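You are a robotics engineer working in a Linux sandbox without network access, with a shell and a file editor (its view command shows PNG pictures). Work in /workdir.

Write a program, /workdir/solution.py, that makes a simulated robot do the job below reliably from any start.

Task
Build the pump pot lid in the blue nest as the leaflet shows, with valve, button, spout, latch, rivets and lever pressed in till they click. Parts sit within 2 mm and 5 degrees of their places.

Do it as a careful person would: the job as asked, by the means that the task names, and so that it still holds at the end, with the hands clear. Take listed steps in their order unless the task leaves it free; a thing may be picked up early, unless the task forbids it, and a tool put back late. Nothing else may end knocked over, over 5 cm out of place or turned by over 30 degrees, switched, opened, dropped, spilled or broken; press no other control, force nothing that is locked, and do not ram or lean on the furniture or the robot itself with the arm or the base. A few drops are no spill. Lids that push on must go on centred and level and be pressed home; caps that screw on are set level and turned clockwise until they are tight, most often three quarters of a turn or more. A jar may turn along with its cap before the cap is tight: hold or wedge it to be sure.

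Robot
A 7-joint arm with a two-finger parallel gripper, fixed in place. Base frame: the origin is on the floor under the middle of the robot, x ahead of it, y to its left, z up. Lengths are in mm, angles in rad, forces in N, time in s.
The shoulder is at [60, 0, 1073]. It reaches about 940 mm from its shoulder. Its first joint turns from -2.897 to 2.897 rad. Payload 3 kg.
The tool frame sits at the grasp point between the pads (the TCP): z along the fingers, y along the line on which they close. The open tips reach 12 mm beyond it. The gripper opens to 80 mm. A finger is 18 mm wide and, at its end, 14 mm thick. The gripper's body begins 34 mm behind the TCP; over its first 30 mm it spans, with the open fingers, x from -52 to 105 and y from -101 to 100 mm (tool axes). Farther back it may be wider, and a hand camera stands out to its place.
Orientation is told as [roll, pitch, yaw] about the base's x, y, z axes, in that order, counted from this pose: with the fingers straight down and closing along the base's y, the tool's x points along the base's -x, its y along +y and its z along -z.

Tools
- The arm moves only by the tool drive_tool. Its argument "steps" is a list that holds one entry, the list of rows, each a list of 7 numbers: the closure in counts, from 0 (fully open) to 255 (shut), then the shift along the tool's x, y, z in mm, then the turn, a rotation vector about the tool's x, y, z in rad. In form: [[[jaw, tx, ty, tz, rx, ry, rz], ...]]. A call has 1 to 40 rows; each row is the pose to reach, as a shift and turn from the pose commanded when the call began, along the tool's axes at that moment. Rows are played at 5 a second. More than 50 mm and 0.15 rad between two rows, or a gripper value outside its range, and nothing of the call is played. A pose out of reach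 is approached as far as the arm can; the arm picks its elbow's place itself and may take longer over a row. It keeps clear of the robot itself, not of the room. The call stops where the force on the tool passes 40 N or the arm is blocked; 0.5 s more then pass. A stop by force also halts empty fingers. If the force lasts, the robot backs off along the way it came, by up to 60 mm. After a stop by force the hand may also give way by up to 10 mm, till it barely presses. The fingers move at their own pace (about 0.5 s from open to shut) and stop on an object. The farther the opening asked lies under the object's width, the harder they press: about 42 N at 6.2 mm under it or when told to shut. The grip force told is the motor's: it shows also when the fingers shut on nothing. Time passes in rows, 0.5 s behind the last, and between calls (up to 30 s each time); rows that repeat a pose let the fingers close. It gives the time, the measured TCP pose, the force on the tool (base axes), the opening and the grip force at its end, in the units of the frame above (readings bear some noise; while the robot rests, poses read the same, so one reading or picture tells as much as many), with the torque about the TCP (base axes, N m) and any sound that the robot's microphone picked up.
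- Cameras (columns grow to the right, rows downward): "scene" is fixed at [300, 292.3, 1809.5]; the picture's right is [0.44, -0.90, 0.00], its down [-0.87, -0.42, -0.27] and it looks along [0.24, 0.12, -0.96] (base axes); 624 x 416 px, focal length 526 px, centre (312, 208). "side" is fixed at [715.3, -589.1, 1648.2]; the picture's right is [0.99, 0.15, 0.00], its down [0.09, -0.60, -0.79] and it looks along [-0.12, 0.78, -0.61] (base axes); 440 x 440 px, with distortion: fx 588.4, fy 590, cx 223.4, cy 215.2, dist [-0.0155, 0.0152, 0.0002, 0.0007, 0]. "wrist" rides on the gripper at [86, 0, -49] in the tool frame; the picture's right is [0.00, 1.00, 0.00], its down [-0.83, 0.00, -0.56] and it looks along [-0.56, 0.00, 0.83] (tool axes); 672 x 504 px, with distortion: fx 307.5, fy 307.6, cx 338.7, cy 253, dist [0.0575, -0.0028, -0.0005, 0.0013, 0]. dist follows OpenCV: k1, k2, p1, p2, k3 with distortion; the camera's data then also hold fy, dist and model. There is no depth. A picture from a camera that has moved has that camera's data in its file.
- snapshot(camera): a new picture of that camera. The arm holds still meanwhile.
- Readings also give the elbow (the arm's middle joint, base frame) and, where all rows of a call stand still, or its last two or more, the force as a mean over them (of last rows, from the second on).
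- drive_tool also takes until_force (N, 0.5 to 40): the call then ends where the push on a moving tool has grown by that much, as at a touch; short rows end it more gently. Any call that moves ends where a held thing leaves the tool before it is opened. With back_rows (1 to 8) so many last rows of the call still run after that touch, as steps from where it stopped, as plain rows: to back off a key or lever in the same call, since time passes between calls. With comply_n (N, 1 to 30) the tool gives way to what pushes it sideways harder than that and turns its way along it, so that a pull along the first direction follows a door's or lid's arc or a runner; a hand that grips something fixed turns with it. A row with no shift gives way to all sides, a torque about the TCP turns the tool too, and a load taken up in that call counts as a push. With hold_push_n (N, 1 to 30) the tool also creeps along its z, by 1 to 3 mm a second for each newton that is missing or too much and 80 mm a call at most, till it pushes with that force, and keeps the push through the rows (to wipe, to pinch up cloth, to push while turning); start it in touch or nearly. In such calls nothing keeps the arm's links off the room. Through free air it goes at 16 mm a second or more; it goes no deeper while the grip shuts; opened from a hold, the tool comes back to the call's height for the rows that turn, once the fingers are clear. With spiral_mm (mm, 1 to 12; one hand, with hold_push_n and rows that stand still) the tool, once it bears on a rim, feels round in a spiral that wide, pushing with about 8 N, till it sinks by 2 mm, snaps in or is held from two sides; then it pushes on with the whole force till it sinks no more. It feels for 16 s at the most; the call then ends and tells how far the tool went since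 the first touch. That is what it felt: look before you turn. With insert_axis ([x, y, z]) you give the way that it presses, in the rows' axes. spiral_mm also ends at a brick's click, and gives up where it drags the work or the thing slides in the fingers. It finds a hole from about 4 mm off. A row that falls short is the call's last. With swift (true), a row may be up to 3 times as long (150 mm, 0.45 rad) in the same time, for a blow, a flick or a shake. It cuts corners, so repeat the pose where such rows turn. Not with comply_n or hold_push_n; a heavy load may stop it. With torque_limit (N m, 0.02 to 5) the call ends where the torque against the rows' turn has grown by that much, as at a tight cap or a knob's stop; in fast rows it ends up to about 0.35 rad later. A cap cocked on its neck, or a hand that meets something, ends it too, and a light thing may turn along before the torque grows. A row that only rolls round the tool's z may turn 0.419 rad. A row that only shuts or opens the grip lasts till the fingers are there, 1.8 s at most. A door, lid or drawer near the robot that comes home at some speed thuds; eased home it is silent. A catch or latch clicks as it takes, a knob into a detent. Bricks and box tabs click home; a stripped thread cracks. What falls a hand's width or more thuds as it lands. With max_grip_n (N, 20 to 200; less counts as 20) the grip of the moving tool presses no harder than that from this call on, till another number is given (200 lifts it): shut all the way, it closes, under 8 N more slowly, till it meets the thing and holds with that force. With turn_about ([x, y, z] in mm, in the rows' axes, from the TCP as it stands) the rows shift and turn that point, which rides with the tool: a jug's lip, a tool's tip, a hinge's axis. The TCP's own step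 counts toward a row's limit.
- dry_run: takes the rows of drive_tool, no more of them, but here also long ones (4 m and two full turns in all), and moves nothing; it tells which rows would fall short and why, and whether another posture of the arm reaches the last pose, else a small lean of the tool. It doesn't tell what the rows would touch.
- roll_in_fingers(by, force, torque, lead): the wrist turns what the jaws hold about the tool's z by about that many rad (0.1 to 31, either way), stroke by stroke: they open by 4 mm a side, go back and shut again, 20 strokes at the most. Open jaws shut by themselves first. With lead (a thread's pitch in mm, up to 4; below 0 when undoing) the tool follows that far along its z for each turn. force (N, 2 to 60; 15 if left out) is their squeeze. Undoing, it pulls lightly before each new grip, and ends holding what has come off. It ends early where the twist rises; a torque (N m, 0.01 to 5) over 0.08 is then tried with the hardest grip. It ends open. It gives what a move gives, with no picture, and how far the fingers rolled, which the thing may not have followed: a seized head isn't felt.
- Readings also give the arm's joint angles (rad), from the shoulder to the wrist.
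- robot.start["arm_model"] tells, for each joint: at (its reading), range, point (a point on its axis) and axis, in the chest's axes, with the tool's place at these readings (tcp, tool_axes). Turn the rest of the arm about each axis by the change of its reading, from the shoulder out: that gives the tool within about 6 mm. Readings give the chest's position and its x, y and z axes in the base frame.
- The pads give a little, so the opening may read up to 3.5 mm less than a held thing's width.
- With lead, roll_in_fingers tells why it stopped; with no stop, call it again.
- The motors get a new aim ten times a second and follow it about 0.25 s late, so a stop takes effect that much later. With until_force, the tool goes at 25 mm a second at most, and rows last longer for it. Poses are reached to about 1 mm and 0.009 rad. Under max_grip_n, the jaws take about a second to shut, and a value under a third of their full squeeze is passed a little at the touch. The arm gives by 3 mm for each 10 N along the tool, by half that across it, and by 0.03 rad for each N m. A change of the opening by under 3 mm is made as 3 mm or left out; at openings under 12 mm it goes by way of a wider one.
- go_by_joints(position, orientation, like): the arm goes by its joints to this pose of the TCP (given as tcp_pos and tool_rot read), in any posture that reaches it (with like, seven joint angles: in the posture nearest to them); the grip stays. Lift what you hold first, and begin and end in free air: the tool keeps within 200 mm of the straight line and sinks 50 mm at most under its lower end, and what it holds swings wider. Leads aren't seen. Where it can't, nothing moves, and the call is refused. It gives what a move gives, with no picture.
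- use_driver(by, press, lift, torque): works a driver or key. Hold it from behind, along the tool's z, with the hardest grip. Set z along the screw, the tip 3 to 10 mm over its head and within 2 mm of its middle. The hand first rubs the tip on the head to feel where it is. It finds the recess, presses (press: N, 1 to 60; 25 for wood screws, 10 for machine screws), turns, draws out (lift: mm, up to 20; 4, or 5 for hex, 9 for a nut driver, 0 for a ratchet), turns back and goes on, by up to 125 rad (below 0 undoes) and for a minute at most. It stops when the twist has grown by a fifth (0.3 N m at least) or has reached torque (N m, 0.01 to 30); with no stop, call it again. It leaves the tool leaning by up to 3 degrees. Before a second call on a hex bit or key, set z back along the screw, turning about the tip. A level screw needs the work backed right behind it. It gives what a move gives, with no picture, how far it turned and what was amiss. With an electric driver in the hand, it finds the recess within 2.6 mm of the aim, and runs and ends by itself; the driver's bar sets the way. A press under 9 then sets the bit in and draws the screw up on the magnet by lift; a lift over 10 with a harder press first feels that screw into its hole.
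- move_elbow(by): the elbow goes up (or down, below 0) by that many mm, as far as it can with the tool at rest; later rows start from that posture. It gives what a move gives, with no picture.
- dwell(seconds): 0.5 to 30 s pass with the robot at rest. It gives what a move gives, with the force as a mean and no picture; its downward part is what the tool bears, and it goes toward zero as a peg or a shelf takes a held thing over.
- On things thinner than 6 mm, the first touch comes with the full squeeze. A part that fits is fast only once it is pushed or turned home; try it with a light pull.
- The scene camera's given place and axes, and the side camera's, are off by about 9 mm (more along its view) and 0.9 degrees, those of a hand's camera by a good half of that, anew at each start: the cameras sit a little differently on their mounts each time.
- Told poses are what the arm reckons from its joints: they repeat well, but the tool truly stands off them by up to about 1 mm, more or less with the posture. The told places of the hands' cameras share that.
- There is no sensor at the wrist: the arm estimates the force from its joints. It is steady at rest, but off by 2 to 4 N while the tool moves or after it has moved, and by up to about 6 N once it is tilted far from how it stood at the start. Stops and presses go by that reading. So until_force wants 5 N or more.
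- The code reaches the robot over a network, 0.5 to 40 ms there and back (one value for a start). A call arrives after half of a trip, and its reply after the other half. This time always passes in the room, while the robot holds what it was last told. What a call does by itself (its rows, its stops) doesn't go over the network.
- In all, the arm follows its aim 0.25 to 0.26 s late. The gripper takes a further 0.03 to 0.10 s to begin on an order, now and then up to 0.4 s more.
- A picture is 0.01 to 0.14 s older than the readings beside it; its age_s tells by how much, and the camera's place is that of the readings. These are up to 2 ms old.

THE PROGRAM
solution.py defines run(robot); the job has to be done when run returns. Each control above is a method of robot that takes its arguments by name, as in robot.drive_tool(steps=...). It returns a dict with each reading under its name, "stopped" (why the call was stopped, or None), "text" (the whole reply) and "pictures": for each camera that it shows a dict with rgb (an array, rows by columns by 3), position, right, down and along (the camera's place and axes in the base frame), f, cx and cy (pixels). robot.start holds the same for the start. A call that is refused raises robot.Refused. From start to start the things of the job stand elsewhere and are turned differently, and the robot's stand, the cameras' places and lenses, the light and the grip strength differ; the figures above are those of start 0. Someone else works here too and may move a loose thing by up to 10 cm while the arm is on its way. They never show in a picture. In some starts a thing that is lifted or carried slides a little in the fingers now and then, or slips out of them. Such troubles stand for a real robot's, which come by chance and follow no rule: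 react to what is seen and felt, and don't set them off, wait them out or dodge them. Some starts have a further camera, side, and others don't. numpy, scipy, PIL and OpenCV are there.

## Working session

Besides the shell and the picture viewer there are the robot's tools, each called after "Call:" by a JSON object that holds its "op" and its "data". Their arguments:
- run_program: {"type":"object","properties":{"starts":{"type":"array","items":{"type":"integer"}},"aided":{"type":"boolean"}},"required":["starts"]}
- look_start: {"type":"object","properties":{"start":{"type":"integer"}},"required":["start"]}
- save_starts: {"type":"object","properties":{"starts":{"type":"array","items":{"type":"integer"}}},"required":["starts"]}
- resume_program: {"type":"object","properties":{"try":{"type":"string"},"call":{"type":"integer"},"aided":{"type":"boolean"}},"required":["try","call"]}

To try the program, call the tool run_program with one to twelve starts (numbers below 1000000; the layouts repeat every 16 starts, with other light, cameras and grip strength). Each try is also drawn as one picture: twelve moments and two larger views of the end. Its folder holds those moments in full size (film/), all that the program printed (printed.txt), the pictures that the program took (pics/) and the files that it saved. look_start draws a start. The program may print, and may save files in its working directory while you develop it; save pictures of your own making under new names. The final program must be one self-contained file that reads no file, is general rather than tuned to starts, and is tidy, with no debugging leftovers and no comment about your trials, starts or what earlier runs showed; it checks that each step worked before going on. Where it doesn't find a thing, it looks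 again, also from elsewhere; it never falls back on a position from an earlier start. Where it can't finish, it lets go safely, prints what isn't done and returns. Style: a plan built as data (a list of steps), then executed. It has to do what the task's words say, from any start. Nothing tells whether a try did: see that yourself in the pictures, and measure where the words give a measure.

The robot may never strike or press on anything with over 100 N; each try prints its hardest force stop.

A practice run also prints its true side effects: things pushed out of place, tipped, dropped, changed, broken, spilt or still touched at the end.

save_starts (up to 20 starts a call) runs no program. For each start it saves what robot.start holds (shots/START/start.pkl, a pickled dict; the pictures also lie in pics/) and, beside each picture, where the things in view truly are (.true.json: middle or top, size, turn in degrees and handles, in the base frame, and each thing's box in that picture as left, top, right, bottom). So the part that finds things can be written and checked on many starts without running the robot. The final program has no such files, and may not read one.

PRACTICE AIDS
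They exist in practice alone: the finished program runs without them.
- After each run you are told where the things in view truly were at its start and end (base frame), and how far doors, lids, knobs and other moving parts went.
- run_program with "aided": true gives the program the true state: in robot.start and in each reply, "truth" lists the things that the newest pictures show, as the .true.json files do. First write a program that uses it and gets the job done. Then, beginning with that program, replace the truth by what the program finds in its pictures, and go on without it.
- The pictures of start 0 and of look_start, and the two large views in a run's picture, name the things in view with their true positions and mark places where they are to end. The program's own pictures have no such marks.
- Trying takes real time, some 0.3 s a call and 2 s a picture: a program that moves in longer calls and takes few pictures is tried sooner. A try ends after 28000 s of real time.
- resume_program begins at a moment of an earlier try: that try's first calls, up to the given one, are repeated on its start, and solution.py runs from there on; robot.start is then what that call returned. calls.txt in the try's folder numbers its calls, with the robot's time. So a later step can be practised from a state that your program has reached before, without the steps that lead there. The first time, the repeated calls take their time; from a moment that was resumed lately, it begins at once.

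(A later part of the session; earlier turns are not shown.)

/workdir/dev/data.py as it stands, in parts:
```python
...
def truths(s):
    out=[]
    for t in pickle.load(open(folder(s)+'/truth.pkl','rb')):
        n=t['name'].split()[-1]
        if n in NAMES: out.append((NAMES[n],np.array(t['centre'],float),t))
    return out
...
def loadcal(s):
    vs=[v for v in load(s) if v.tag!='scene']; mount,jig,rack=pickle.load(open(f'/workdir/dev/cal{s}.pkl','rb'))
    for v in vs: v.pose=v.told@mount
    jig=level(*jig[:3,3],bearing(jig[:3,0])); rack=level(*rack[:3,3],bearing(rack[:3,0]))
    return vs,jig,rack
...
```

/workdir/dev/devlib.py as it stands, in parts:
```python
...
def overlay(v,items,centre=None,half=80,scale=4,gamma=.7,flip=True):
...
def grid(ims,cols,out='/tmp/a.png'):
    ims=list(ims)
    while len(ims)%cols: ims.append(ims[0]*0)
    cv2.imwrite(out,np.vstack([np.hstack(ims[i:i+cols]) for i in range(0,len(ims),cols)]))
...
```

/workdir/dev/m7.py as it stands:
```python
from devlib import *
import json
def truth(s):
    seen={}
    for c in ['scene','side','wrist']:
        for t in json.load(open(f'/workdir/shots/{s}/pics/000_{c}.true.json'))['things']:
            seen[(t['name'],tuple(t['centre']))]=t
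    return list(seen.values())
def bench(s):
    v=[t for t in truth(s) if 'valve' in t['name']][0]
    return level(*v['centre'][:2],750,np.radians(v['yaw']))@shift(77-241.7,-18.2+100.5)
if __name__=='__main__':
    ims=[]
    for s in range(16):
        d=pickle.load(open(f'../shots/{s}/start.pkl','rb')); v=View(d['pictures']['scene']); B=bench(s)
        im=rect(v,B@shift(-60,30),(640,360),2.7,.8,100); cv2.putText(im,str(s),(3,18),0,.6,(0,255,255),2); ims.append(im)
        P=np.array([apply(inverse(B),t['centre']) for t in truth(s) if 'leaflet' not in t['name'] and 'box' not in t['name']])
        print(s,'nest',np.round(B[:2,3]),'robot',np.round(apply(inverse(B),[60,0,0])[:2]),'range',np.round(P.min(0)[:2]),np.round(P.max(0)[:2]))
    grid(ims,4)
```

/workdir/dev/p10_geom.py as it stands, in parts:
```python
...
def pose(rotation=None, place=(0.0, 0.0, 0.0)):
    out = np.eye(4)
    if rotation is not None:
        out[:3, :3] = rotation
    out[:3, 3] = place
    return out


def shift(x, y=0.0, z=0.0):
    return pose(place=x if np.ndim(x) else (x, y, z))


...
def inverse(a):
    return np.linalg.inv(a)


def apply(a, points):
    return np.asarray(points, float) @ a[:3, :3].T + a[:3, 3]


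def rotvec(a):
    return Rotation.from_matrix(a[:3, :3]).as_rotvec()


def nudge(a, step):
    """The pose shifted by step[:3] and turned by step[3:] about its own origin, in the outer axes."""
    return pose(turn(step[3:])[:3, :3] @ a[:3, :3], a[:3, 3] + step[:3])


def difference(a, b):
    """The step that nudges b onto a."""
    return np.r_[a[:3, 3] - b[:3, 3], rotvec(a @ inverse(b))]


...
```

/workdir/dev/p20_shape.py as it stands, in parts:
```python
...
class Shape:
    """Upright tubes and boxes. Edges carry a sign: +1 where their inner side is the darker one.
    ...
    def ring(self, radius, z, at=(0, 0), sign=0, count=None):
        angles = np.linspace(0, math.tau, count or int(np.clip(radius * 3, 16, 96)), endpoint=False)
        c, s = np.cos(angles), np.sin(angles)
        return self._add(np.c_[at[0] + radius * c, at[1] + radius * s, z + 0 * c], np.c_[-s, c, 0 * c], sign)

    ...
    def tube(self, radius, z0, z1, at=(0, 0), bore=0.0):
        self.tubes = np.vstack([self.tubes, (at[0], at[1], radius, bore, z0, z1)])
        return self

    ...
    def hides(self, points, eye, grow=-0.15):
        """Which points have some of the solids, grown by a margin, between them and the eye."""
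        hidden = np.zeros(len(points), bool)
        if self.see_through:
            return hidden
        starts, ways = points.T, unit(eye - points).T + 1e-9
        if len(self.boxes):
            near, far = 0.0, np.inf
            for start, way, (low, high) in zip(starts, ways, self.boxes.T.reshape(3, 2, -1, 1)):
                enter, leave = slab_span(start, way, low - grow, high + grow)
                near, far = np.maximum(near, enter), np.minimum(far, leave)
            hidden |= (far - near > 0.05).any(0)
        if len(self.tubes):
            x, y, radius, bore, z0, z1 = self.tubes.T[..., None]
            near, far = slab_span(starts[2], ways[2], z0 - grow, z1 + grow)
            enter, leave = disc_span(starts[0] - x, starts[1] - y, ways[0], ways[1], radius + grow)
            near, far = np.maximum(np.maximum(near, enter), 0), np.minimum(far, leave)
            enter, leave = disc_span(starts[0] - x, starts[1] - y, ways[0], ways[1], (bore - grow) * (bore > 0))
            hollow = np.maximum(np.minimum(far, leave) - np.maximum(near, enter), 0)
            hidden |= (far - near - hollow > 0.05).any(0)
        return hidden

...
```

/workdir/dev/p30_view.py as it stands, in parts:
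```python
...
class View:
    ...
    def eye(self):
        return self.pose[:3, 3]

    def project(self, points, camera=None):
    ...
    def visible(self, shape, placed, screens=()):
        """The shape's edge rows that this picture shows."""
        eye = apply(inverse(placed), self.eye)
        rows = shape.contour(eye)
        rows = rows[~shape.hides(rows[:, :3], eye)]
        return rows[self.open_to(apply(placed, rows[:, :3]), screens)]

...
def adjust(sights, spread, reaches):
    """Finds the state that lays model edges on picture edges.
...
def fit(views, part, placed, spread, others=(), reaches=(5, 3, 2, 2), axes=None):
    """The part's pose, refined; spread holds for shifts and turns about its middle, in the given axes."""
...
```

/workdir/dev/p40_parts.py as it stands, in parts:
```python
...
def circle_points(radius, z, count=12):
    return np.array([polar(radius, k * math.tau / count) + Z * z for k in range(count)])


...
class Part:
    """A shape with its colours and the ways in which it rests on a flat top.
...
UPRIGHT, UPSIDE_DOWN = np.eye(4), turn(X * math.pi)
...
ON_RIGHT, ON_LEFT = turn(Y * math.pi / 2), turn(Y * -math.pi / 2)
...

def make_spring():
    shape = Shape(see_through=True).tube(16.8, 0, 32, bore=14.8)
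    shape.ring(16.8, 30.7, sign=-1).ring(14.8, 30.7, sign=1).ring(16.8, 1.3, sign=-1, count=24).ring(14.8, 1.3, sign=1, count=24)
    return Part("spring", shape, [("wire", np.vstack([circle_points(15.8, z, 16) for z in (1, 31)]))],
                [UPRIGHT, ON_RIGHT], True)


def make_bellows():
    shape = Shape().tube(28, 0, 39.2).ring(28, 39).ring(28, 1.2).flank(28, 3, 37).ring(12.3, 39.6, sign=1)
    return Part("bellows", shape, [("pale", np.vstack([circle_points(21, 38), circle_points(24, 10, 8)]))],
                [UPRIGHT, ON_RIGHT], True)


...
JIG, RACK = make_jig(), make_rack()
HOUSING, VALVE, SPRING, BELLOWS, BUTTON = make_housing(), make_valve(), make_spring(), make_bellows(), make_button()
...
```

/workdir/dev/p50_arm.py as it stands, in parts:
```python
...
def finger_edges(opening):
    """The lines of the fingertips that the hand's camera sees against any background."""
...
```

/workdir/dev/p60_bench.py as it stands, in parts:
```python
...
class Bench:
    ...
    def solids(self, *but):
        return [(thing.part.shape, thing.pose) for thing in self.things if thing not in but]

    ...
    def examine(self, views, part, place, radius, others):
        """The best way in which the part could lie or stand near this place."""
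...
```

View /tmp/a.png

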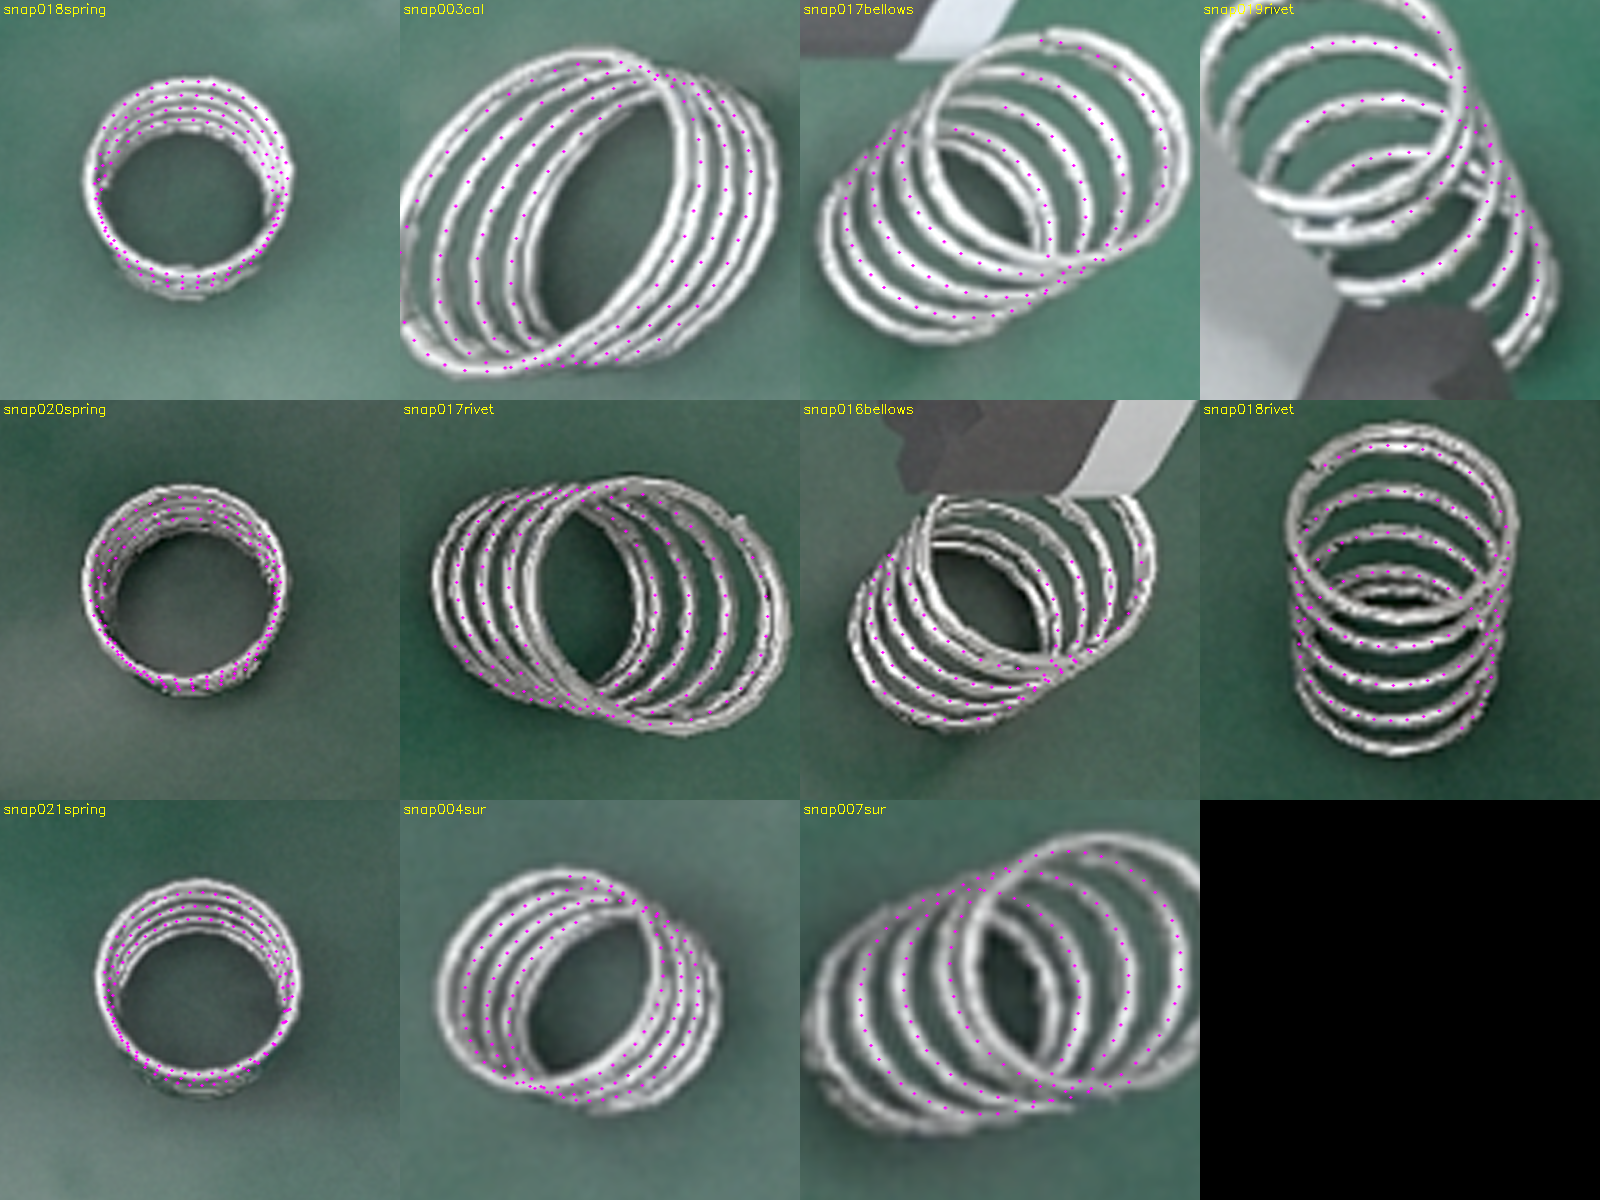

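```bash
cd /workdir/dev; python - <<'E'
s=open('p40_parts.py').read()
a=s.index('def make_spring'); b=s.index('def make_bellows')
s=s[:a]+'''def make_spring():
    shape = Shape(see_through=True).tube(16.4, 1.4, 30.6, bore=14.2).tube(15.5, 0, 32, bore=15.1)
    shape.ring(16.5, 31, sign=-1).ring(14.1, 31, sign=1).ring(16.5, 1, sign=-1).ring(14.1, 1, sign=1)
    return Part("spring", shape, [("wire", np.vstack([circle_points(15.3, 30.8, 24), circle_points(15.3, 1.2, 8)]))],
                [UPRIGHT, ON_RIGHT], True)


'''+s[b:]
open('p40_parts.py','w').write(s)
s=open('p20_shape.py').read()
s=s.replace('''        if self.see_through:
            return hidden
''','')
open('p20_shape.py','w').write(s)
E
cat > /tmp/x.py <<'E'
import sys; sys.path.insert(0,'/workdir/dev')
from data import *
FE=finger_edges(80); ims=[]
for s in range(16):
    vs,jig,rack=loadcal(s); views=[v for v in vs if v.tag in('cal','sur','rack')]
    b=Bench(jig,rack); tr=truths(s); c=[c for p,c,t in tr if p is SPRING][0]
    th=b.examine(views,SPRING,c+[3,3,0],13,b.solids()); th2=b.examine(vs,SPRING,c+[3,3,0],13,b.solids())
    def sights(x): return [(v,v.pose,FE,v.at@shift(x),()) for v in views]
    x=adjust(sights,[2,2,2],(5,3,2,2))
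    print(s,'spring',round(th.score,2),round(th2.score,2),np.round(th2.middle-c,1),np.round(th2.middle-th.middle,1),'fingers',np.round(x,2), np.round(np.std([adjust(lambda y:[(v,v.pose,FE,v.at@shift(x+y),())],[2,2,2],(2,2)) for v in views],0),2))
    if s<4:
        v=views[0]; v.fingers=[]
        for side in(-1,1): ims.append(overlay(v,[(FE,v.at@shift(x))],v.project(apply(v.at,(9,side*48,0))),55,4))
grid(ims,4)
E
python /tmp/x.py
```

```text
0 spring 0.66 0.64 [-0.7 -1.7 -0.1] [ 0.3 -0.   0.9] fingers [-0.54  0.71 -0.32] [0.53 0.68 0.48]
1 spring 0.8 0.76 [-2.3 -0.9 -0.5] [-0.4 -0.1 -0.5] fingers [-0.87  0.41  0.29] [0.49 0.53 0.5 ]
2 spring 0.6 0.57 [-1.2 -0.3 -1.1] [-0.5 -0.4 -0.5] fingers [-0.25  0.78 -0.03] [0.52 0.49 0.6 ]
3 spring 0.71 0.62 [-0.2 -0.6  0.1] [-0.8  0.4 -0.3] fingers [ 0.5   0.72 -0.45] [0.57 0.4  0.92]
4 spring 0.68 0.64 [-1.2 -1.1 -0.5] [-0.1 -0.5 -0. ] fingers [-0.35  0.81 -0.18] [0.49 0.45 0.28]
5 spring 0.72 0.74 [ 0.1 -1.3 -0.1] [ 0.1 -0.6 -0. ] fingers [ 0.17  1.24 -0.28] [0.3  0.42 0.76]
6 spring 0.77 0.66 [ 0.4 -0.9 -0.7] [-0.1 -0.3 -0. ] fingers [0.34 0.6  0.47] [0.44 0.48 0.74]
7 spring 0.68 0.49 [ 0.3 -0.9  0.4] [-0.5  0.   0.3] fingers [-0.09 -0.69 -0.6 ] [0.47 0.43 0.65]
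8 spring 0.65 0.61 [-1.2 -0.5 -0.9] [-0.1 -0.3 -0.5] fingers [ 0.09 -0.87  0.07] [0.43 0.26 0.57]
9 spring 0.75 0.68 [-0.6 -0.2  1. ] [ 0.  -0.4  0. ] fingers [-0.3   0.39 -0.03] [0.43 0.62 0.43]
10 spring 0.77 0.72 [-0.7  0.4  0.3] [ 0.2 -0.7  0.3] fingers [-0.04 -0.28 -0.61] [0.28 0.32 0.38]
11 spring 0.79 0.68 [-1.4 -0.1 -0.3] [-0.3 -0.3  0.4] fingers [ 0.07 -0.7  -0.59] [0.7  0.51 0.57]
12 spring 0.67 0.5 [-1.3 -0.1 -0.3] [0.  0.  0.1] fingers [-0.55 -0.75 -0.41] [0.39 0.47 0.34]
13 spring 0.66 0.71 [-0.7 -0.7 -0.6] [-0.5  1.4 -0.4] fingers [ 0.89 -0.12 -1.62] [0.36 0.28 0.55]
14 spring 0.66 0.65 [-1.2 -0.9 -1.4] [-0.2 -0.3 -0.6] fingers [-0.51  0.27 -0.01] [0.35 0.53 0.3 ]
15 spring 0.73 0.5 [ 0.7  0.3 -0.7] [-0.1 -0.1 -0.2] fingers [ 0.29  0.75 -0.48] [0.29 0.34 0.36]
```

View /tmp/a.png

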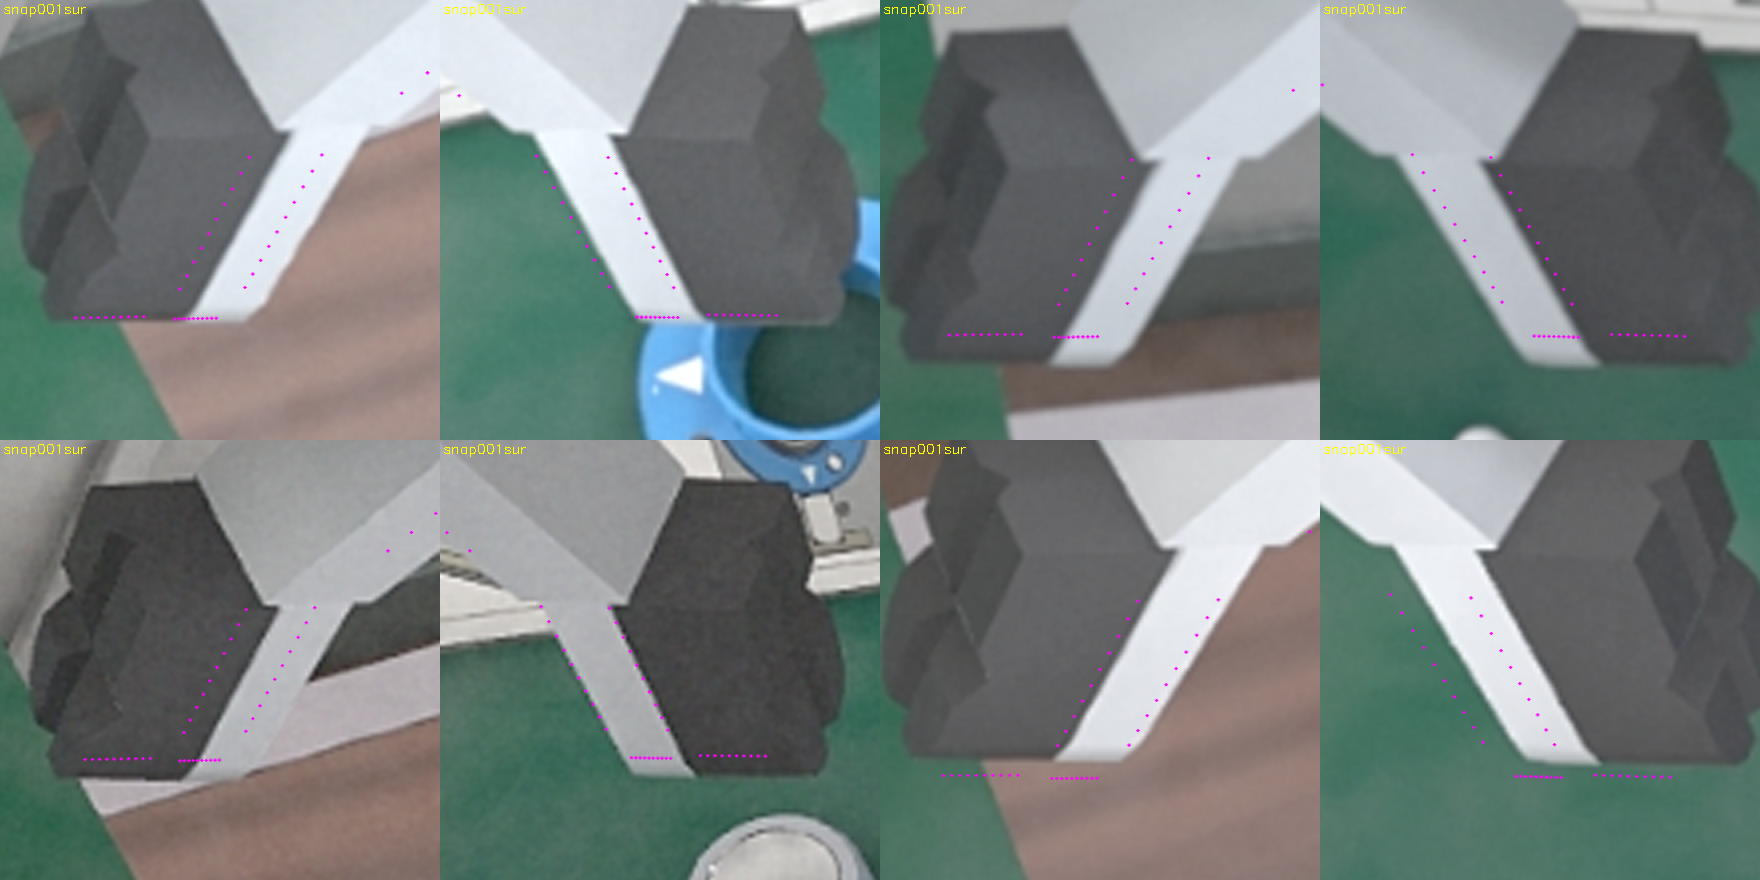

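```bash
cd /workdir/dev; cat > /tmp/x.py <<'E'
import sys; sys.path.insert(0,'/workdir/dev')
from data import *
for s in (0,1):
    vs,jig,rack=loadcal(s)
    for v in vs[:9]:
        c=inverse(v.at)@v.told; p=list(v.o['pictures'].values())[0]
        print(s,v.name,np.round(c[:3,3],2),np.round(rotvec(c),4),p['age_s'],v.o['arm']['t'],v.o.get('t'))
print({k:x for k,x in p.items() if k!='rgb'}, v.o['text'],v.o['arm']['text'])
E
python /tmp/x.py; head -12 ../runs/006_start0/calls.txt | cut -c1-200
```

```text
0 snap000first [ 86.3   -0.73 -49.03] [-0.4673 -0.4664  1.52  ] 0.046 0.0 None
0 snap001sur [ 86.45  -0.88 -49.04] [-0.4672 -0.4655  1.5196] 0.024 3.6 None
0 snap002cal [ 85.77  -1.04 -49.24] [-0.4665 -0.4672  1.5194] 0.029 7.3 None
0 snap003cal [ 86.9   -0.53 -48.8 ] [-0.469  -0.4662  1.5183] 0.046 11.4 None
0 snap004sur [ 87.21  -0.36 -48.8 ] [-0.4687 -0.4678  1.5191] 0.04 14.2 None
0 snap005cal [ 86.55   1.11 -49.17] [-0.4677 -0.4684  1.519 ] 0.036 17.5 None
0 snap006cal [ 85.61   0.63 -49.63] [-0.4656 -0.4686  1.5204] 0.016 21.8 None
0 snap007sur [ 85.14   0.21 -49.95] [-0.4674 -0.4679  1.5202] 0.042 24.1 None
0 snap009sur [ 85.49   0.72 -49.49] [-0.4671 -0.4695  1.5187] 0.045 27.1 None
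1 snap000first [ 86.4   -1.13 -49.07] [-0.467  -0.4679  1.522 ] 0.024 0.0 None
1 snap001sur [ 87.06  -0.44 -48.66] [-0.4671 -0.467   1.5215] 0.027 4.2 None
1 snap002cal [ 86.12  -1.   -49.26] [-0.4662 -0.4679  1.5223] 0.031 7.8 None
1 snap003cal [ 87.27  -0.19 -48.93] [-0.4682 -0.4671  1.5218] 0.022 11.9 None
1 snap004cal [ 86.06   1.02 -49.04] [-0.4686 -0.4676  1.5214] 0.042 16.2 None
1 snap005cal [ 85.01   0.09 -49.61] [-0.4692 -0.4689  1.5208] 0.03 20.3 None
1 snap006sur [ 84.91   0.21 -49.4 ] [-0.4686 -0.4688  1.5216] 0.029 22.5 None
1 snap008sur [ 85.33   0.24 -49.47] [-0.4681 -0.4683  1.5203] 0.017 25.5 None
1 snap009rack [ 84.95   0.58 -49.4 ] [-0.4673 -0.4684  1.5213] 0.027 27.4 None
{'position': array([600. , 425.8, 971.6]), 'right': array([ 0.5124, -0.8588, -0.0007]), 'down': array([-0.8209, -0.4902,  0.2929]), 'along': array([-0.2518, -0.1495, -0.9562]), 'f': 307.5, 'cx': 338.7, 'cy': 253.0, 'fy': 307.6, 'dist': array([ 0.0575, -0.0028, -0.0005,  0.0013,  0.    ]), 'model': 'radial', 'age_s': 0.027} taken t: 27.4
tcp_pos: [542.6, 392.1, 899.3]
tool_rot: [0.0, 0.3, -2.602]
wrist_force: [3.1, -0.3, -0.1]
wrist_torque: [-0.03, 0.36, 0.05]
gripper_width: 80.0
gripper_force: 0.1
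joint angles: [-0.007, 0.475, 0.672, 2.117, -0.759, 0.438, -2.452]
elbow: [261.8, 49.9, 1323.9]
joints allow a turn about the tool's z of: [5.76, -1.396]
chest position: [-0.0, 0.1, 1073.0]
chest axes: [[1.0, 0.0, 0.0], [0.0, 1.0, 0.0], [0.0, 0.0, 1.0]]
1 0.9 s snapshot
2 2.9 s drive_tool
3 3.6 s drive_tool
4 3.7 s snapshot
5 6.6 s drive_tool
6 7.3 s drive_tool
7 7.3 s snapshot
8 10.7 s drive_tool
9 11.4 s drive_tool
10 11.5 s snapshot
11 13.5 s drive_tool
12 14.2 s drive_tool
```

```bash
cd /workdir/dev; cat > /tmp/x.py <<'E'
import sys; sys.path.insert(0,'/workdir/dev')
from data import *
def calibrate(views, jig, rack, mount, reaches):
    def unpack(s): return mount@nudge(np.eye(4),s[:6]), nudge(jig,np.r_[s[6:9],0,0,s[9]]), nudge(rack,np.r_[s[10:12],s[8],0,0,s[12]])
    def sights(s):
        m,j,r=unpack(s)
        return [(v,v.told@m,p.shape,w,v.fingers) for v in views for p,w in ((JIG,j),(RACK,r))]
    out=unpack(adjust(sights,[6,6,6,.01,.01,.01,10,10,10,.05,10,10,.05],reaches))
    for v in views: v.pose=v.told@out[0]
    return out
FE=finger_edges(80)
for s in range(0,16,2):
  for mode in(0,1):
    vs,jig,rack=loadcal(s); mount=inverse(vs[0].told)@vs[0].pose
    C=[inverse(v.at)@v.told for v in vs]; c0=pose(C[0][:3,:3],np.mean([c[:3,3] for c in C[1:9]],0))
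    delta=np.array([v.told[:3,3]-(v.at@c0)[:3,3] for v in vs])
    if mode:
        for v in vs: v.told=v.at@c0
    use=[v for v in vs if v.tag in('cal','sur','rack')]
    mount,jig,rack=calibrate(use,jig,rack,mount,(4,3,2,2))
    for v in vs: v.pose=v.told@mount
    d=np.array([difference(fit([v],JIG,jig,[2,2,2,.002,.002,.01],reaches=(2,2)),jig)[:3] for v in vs[1:] if len(v.visible(JIG.shape,jig,v.fingers))>200])
    x=adjust(lambda x:[(v,v.pose,FE,v.told@inverse(c0)@shift(x),()) for v in use],[2,2,2],(8,5,3,2,2))
    print(s,mode,'rms',np.round(np.sqrt((d**2).mean(0)),2),'jig err',np.round(difference(jig,bench(s))[:3],1),'fingers',np.round(x,2),'c0',np.round(c0[:3,3],2),'delta',np.round(delta[1:].mean(0),2),np.round(delta[1:].std(0),2))
E
python /tmp/x.py
```

```text
0 0 rms [0.14 0.14 0.28] jig err [-1.1 -1.5 -0.1] fingers [ 0.16  0.18 -0.99] c0 [ 86.14  -0.02 -49.26] delta [-0.3  -0.98 -0.26] [0.19 0.19 0.16]
0 1 rms [0.21 0.24 0.25] jig err [-0.4 -0.7 -0.4] fingers [ 0.41  0.26 -0.66] c0 [ 86.14  -0.02 -49.26] delta [-0.3  -0.98 -0.26] [0.19 0.19 0.16]
2 0 rms [0.14 0.28 0.3 ] jig err [-1.4  0.4 -1.1] fingers [0.61 0.4  0.14] c0 [ 86.1    0.19 -49.14] delta [-0.59 -0.98 -0.16] [0.21 0.17 0.16]
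2 1 rms [0.16 0.27 0.24] jig err [-0.8  1.2 -1. ] fingers [0.34 0.08 0.05] c0 [ 86.1    0.19 -49.14] delta [-0.59 -0.98 -0.16] [0.21 0.17 0.16]
4 0 rms [0.08 0.18 0.17] jig err [-1.  -1.1 -0. ] fingers [ 0.17  0.1  -0.34] c0 [ 86.01   0.01 -49.08] delta [-0.12 -0.77 -0.12] [0.14 0.19 0.16]
4 1 rms [0.16 0.16 0.33] jig err [-0.9 -0.3 -0.2] fingers [0.45 0.21 0.26] c0 [ 86.01   0.01 -49.08] delta [-0.12 -0.77 -0.12] [0.14 0.19 0.16]
6 0 rms [0.12 0.17 0.26] jig err [ 1.  -0.5 -0.6] fingers [ 0.23 -0.06  0.27] c0 [ 86.11  -0.09 -48.91] delta [ 0.67 -0.24 -0.04] [0.19 0.17 0.17]
6 1 rms [0.14 0.16 0.27] jig err [ 0.2 -0.1 -0.2] fingers [ 0.1   0.04 -0.33] c0 [ 86.11  -0.09 -48.91] delta [ 0.67 -0.24 -0.04] [0.19 0.17 0.17]
8 0 rms [0.33 0.21 0.31] jig err [-2.   0.6 -1. ] fingers [-0.02  0.11  0.49] c0 [ 85.88   0.06 -48.82] delta [-0.61  0.83  0.12] [0.14 0.13 0.14]
8 1 rms [0.32 0.26 0.31] jig err [-1.1  0.  -1.3] fingers [-0.07 -0.02  0.72] c0 [ 85.88   0.06 -48.82] delta [-0.61  0.83  0.12] [0.14 0.13 0.14]
10 0 rms [0.15 0.31 0.14] jig err [-0.8  1.1  0.1] fingers [0.2  0.3  0.01] c0 [ 85.97  -0.02 -48.92] delta [-0.64  0.54 -0.01] [0.16 0.15 0.17]
10 1 rms [0.2  0.32 0.23] jig err [ 0.1  0.6 -0.3] fingers [-0.1   0.39  0.36] c0 [ 85.97  -0.02 -48.92] delta [-0.64  0.54 -0.01] [0.16 0.15 0.17]
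12 0 rms [0.1  0.11 0.24] jig err [-0.8  0.3 -0.3] fingers [ 0.14  0.25 -0.11] c0 [ 85.93   0.03 -48.97] delta [-1.07  0.36  0.  ] [0.12 0.16 0.11]
12 1 rms [0.2  0.21 0.32] jig err [ 0.4  0.  -0.1] fingers [ 0.18 -0.1  -0.03] c0 [ 85.93   0.03 -48.97] delta [-1.07  0.36  0.  ] [0.12 0.16 0.11]
14 0 rms [0.25 0.36 0.33] jig err [-0.7 -0.4 -0.2] fingers [ 0.03  0.26 -0.05] c0 [ 86.87   0.24 -48.51] delta [ 0.08 -0.92 -0.15] [0.14 0.2  0.15]
14 1 rms [0.35 0.21 0.37] jig err [-0.6  0.4 -0.2] fingers [ 0.03 -0.27  0.08] c0 [ 86.87   0.24 -48.51] delta [ 0.08 -0.92 -0.15] [0.14 0.2  0.15]
```

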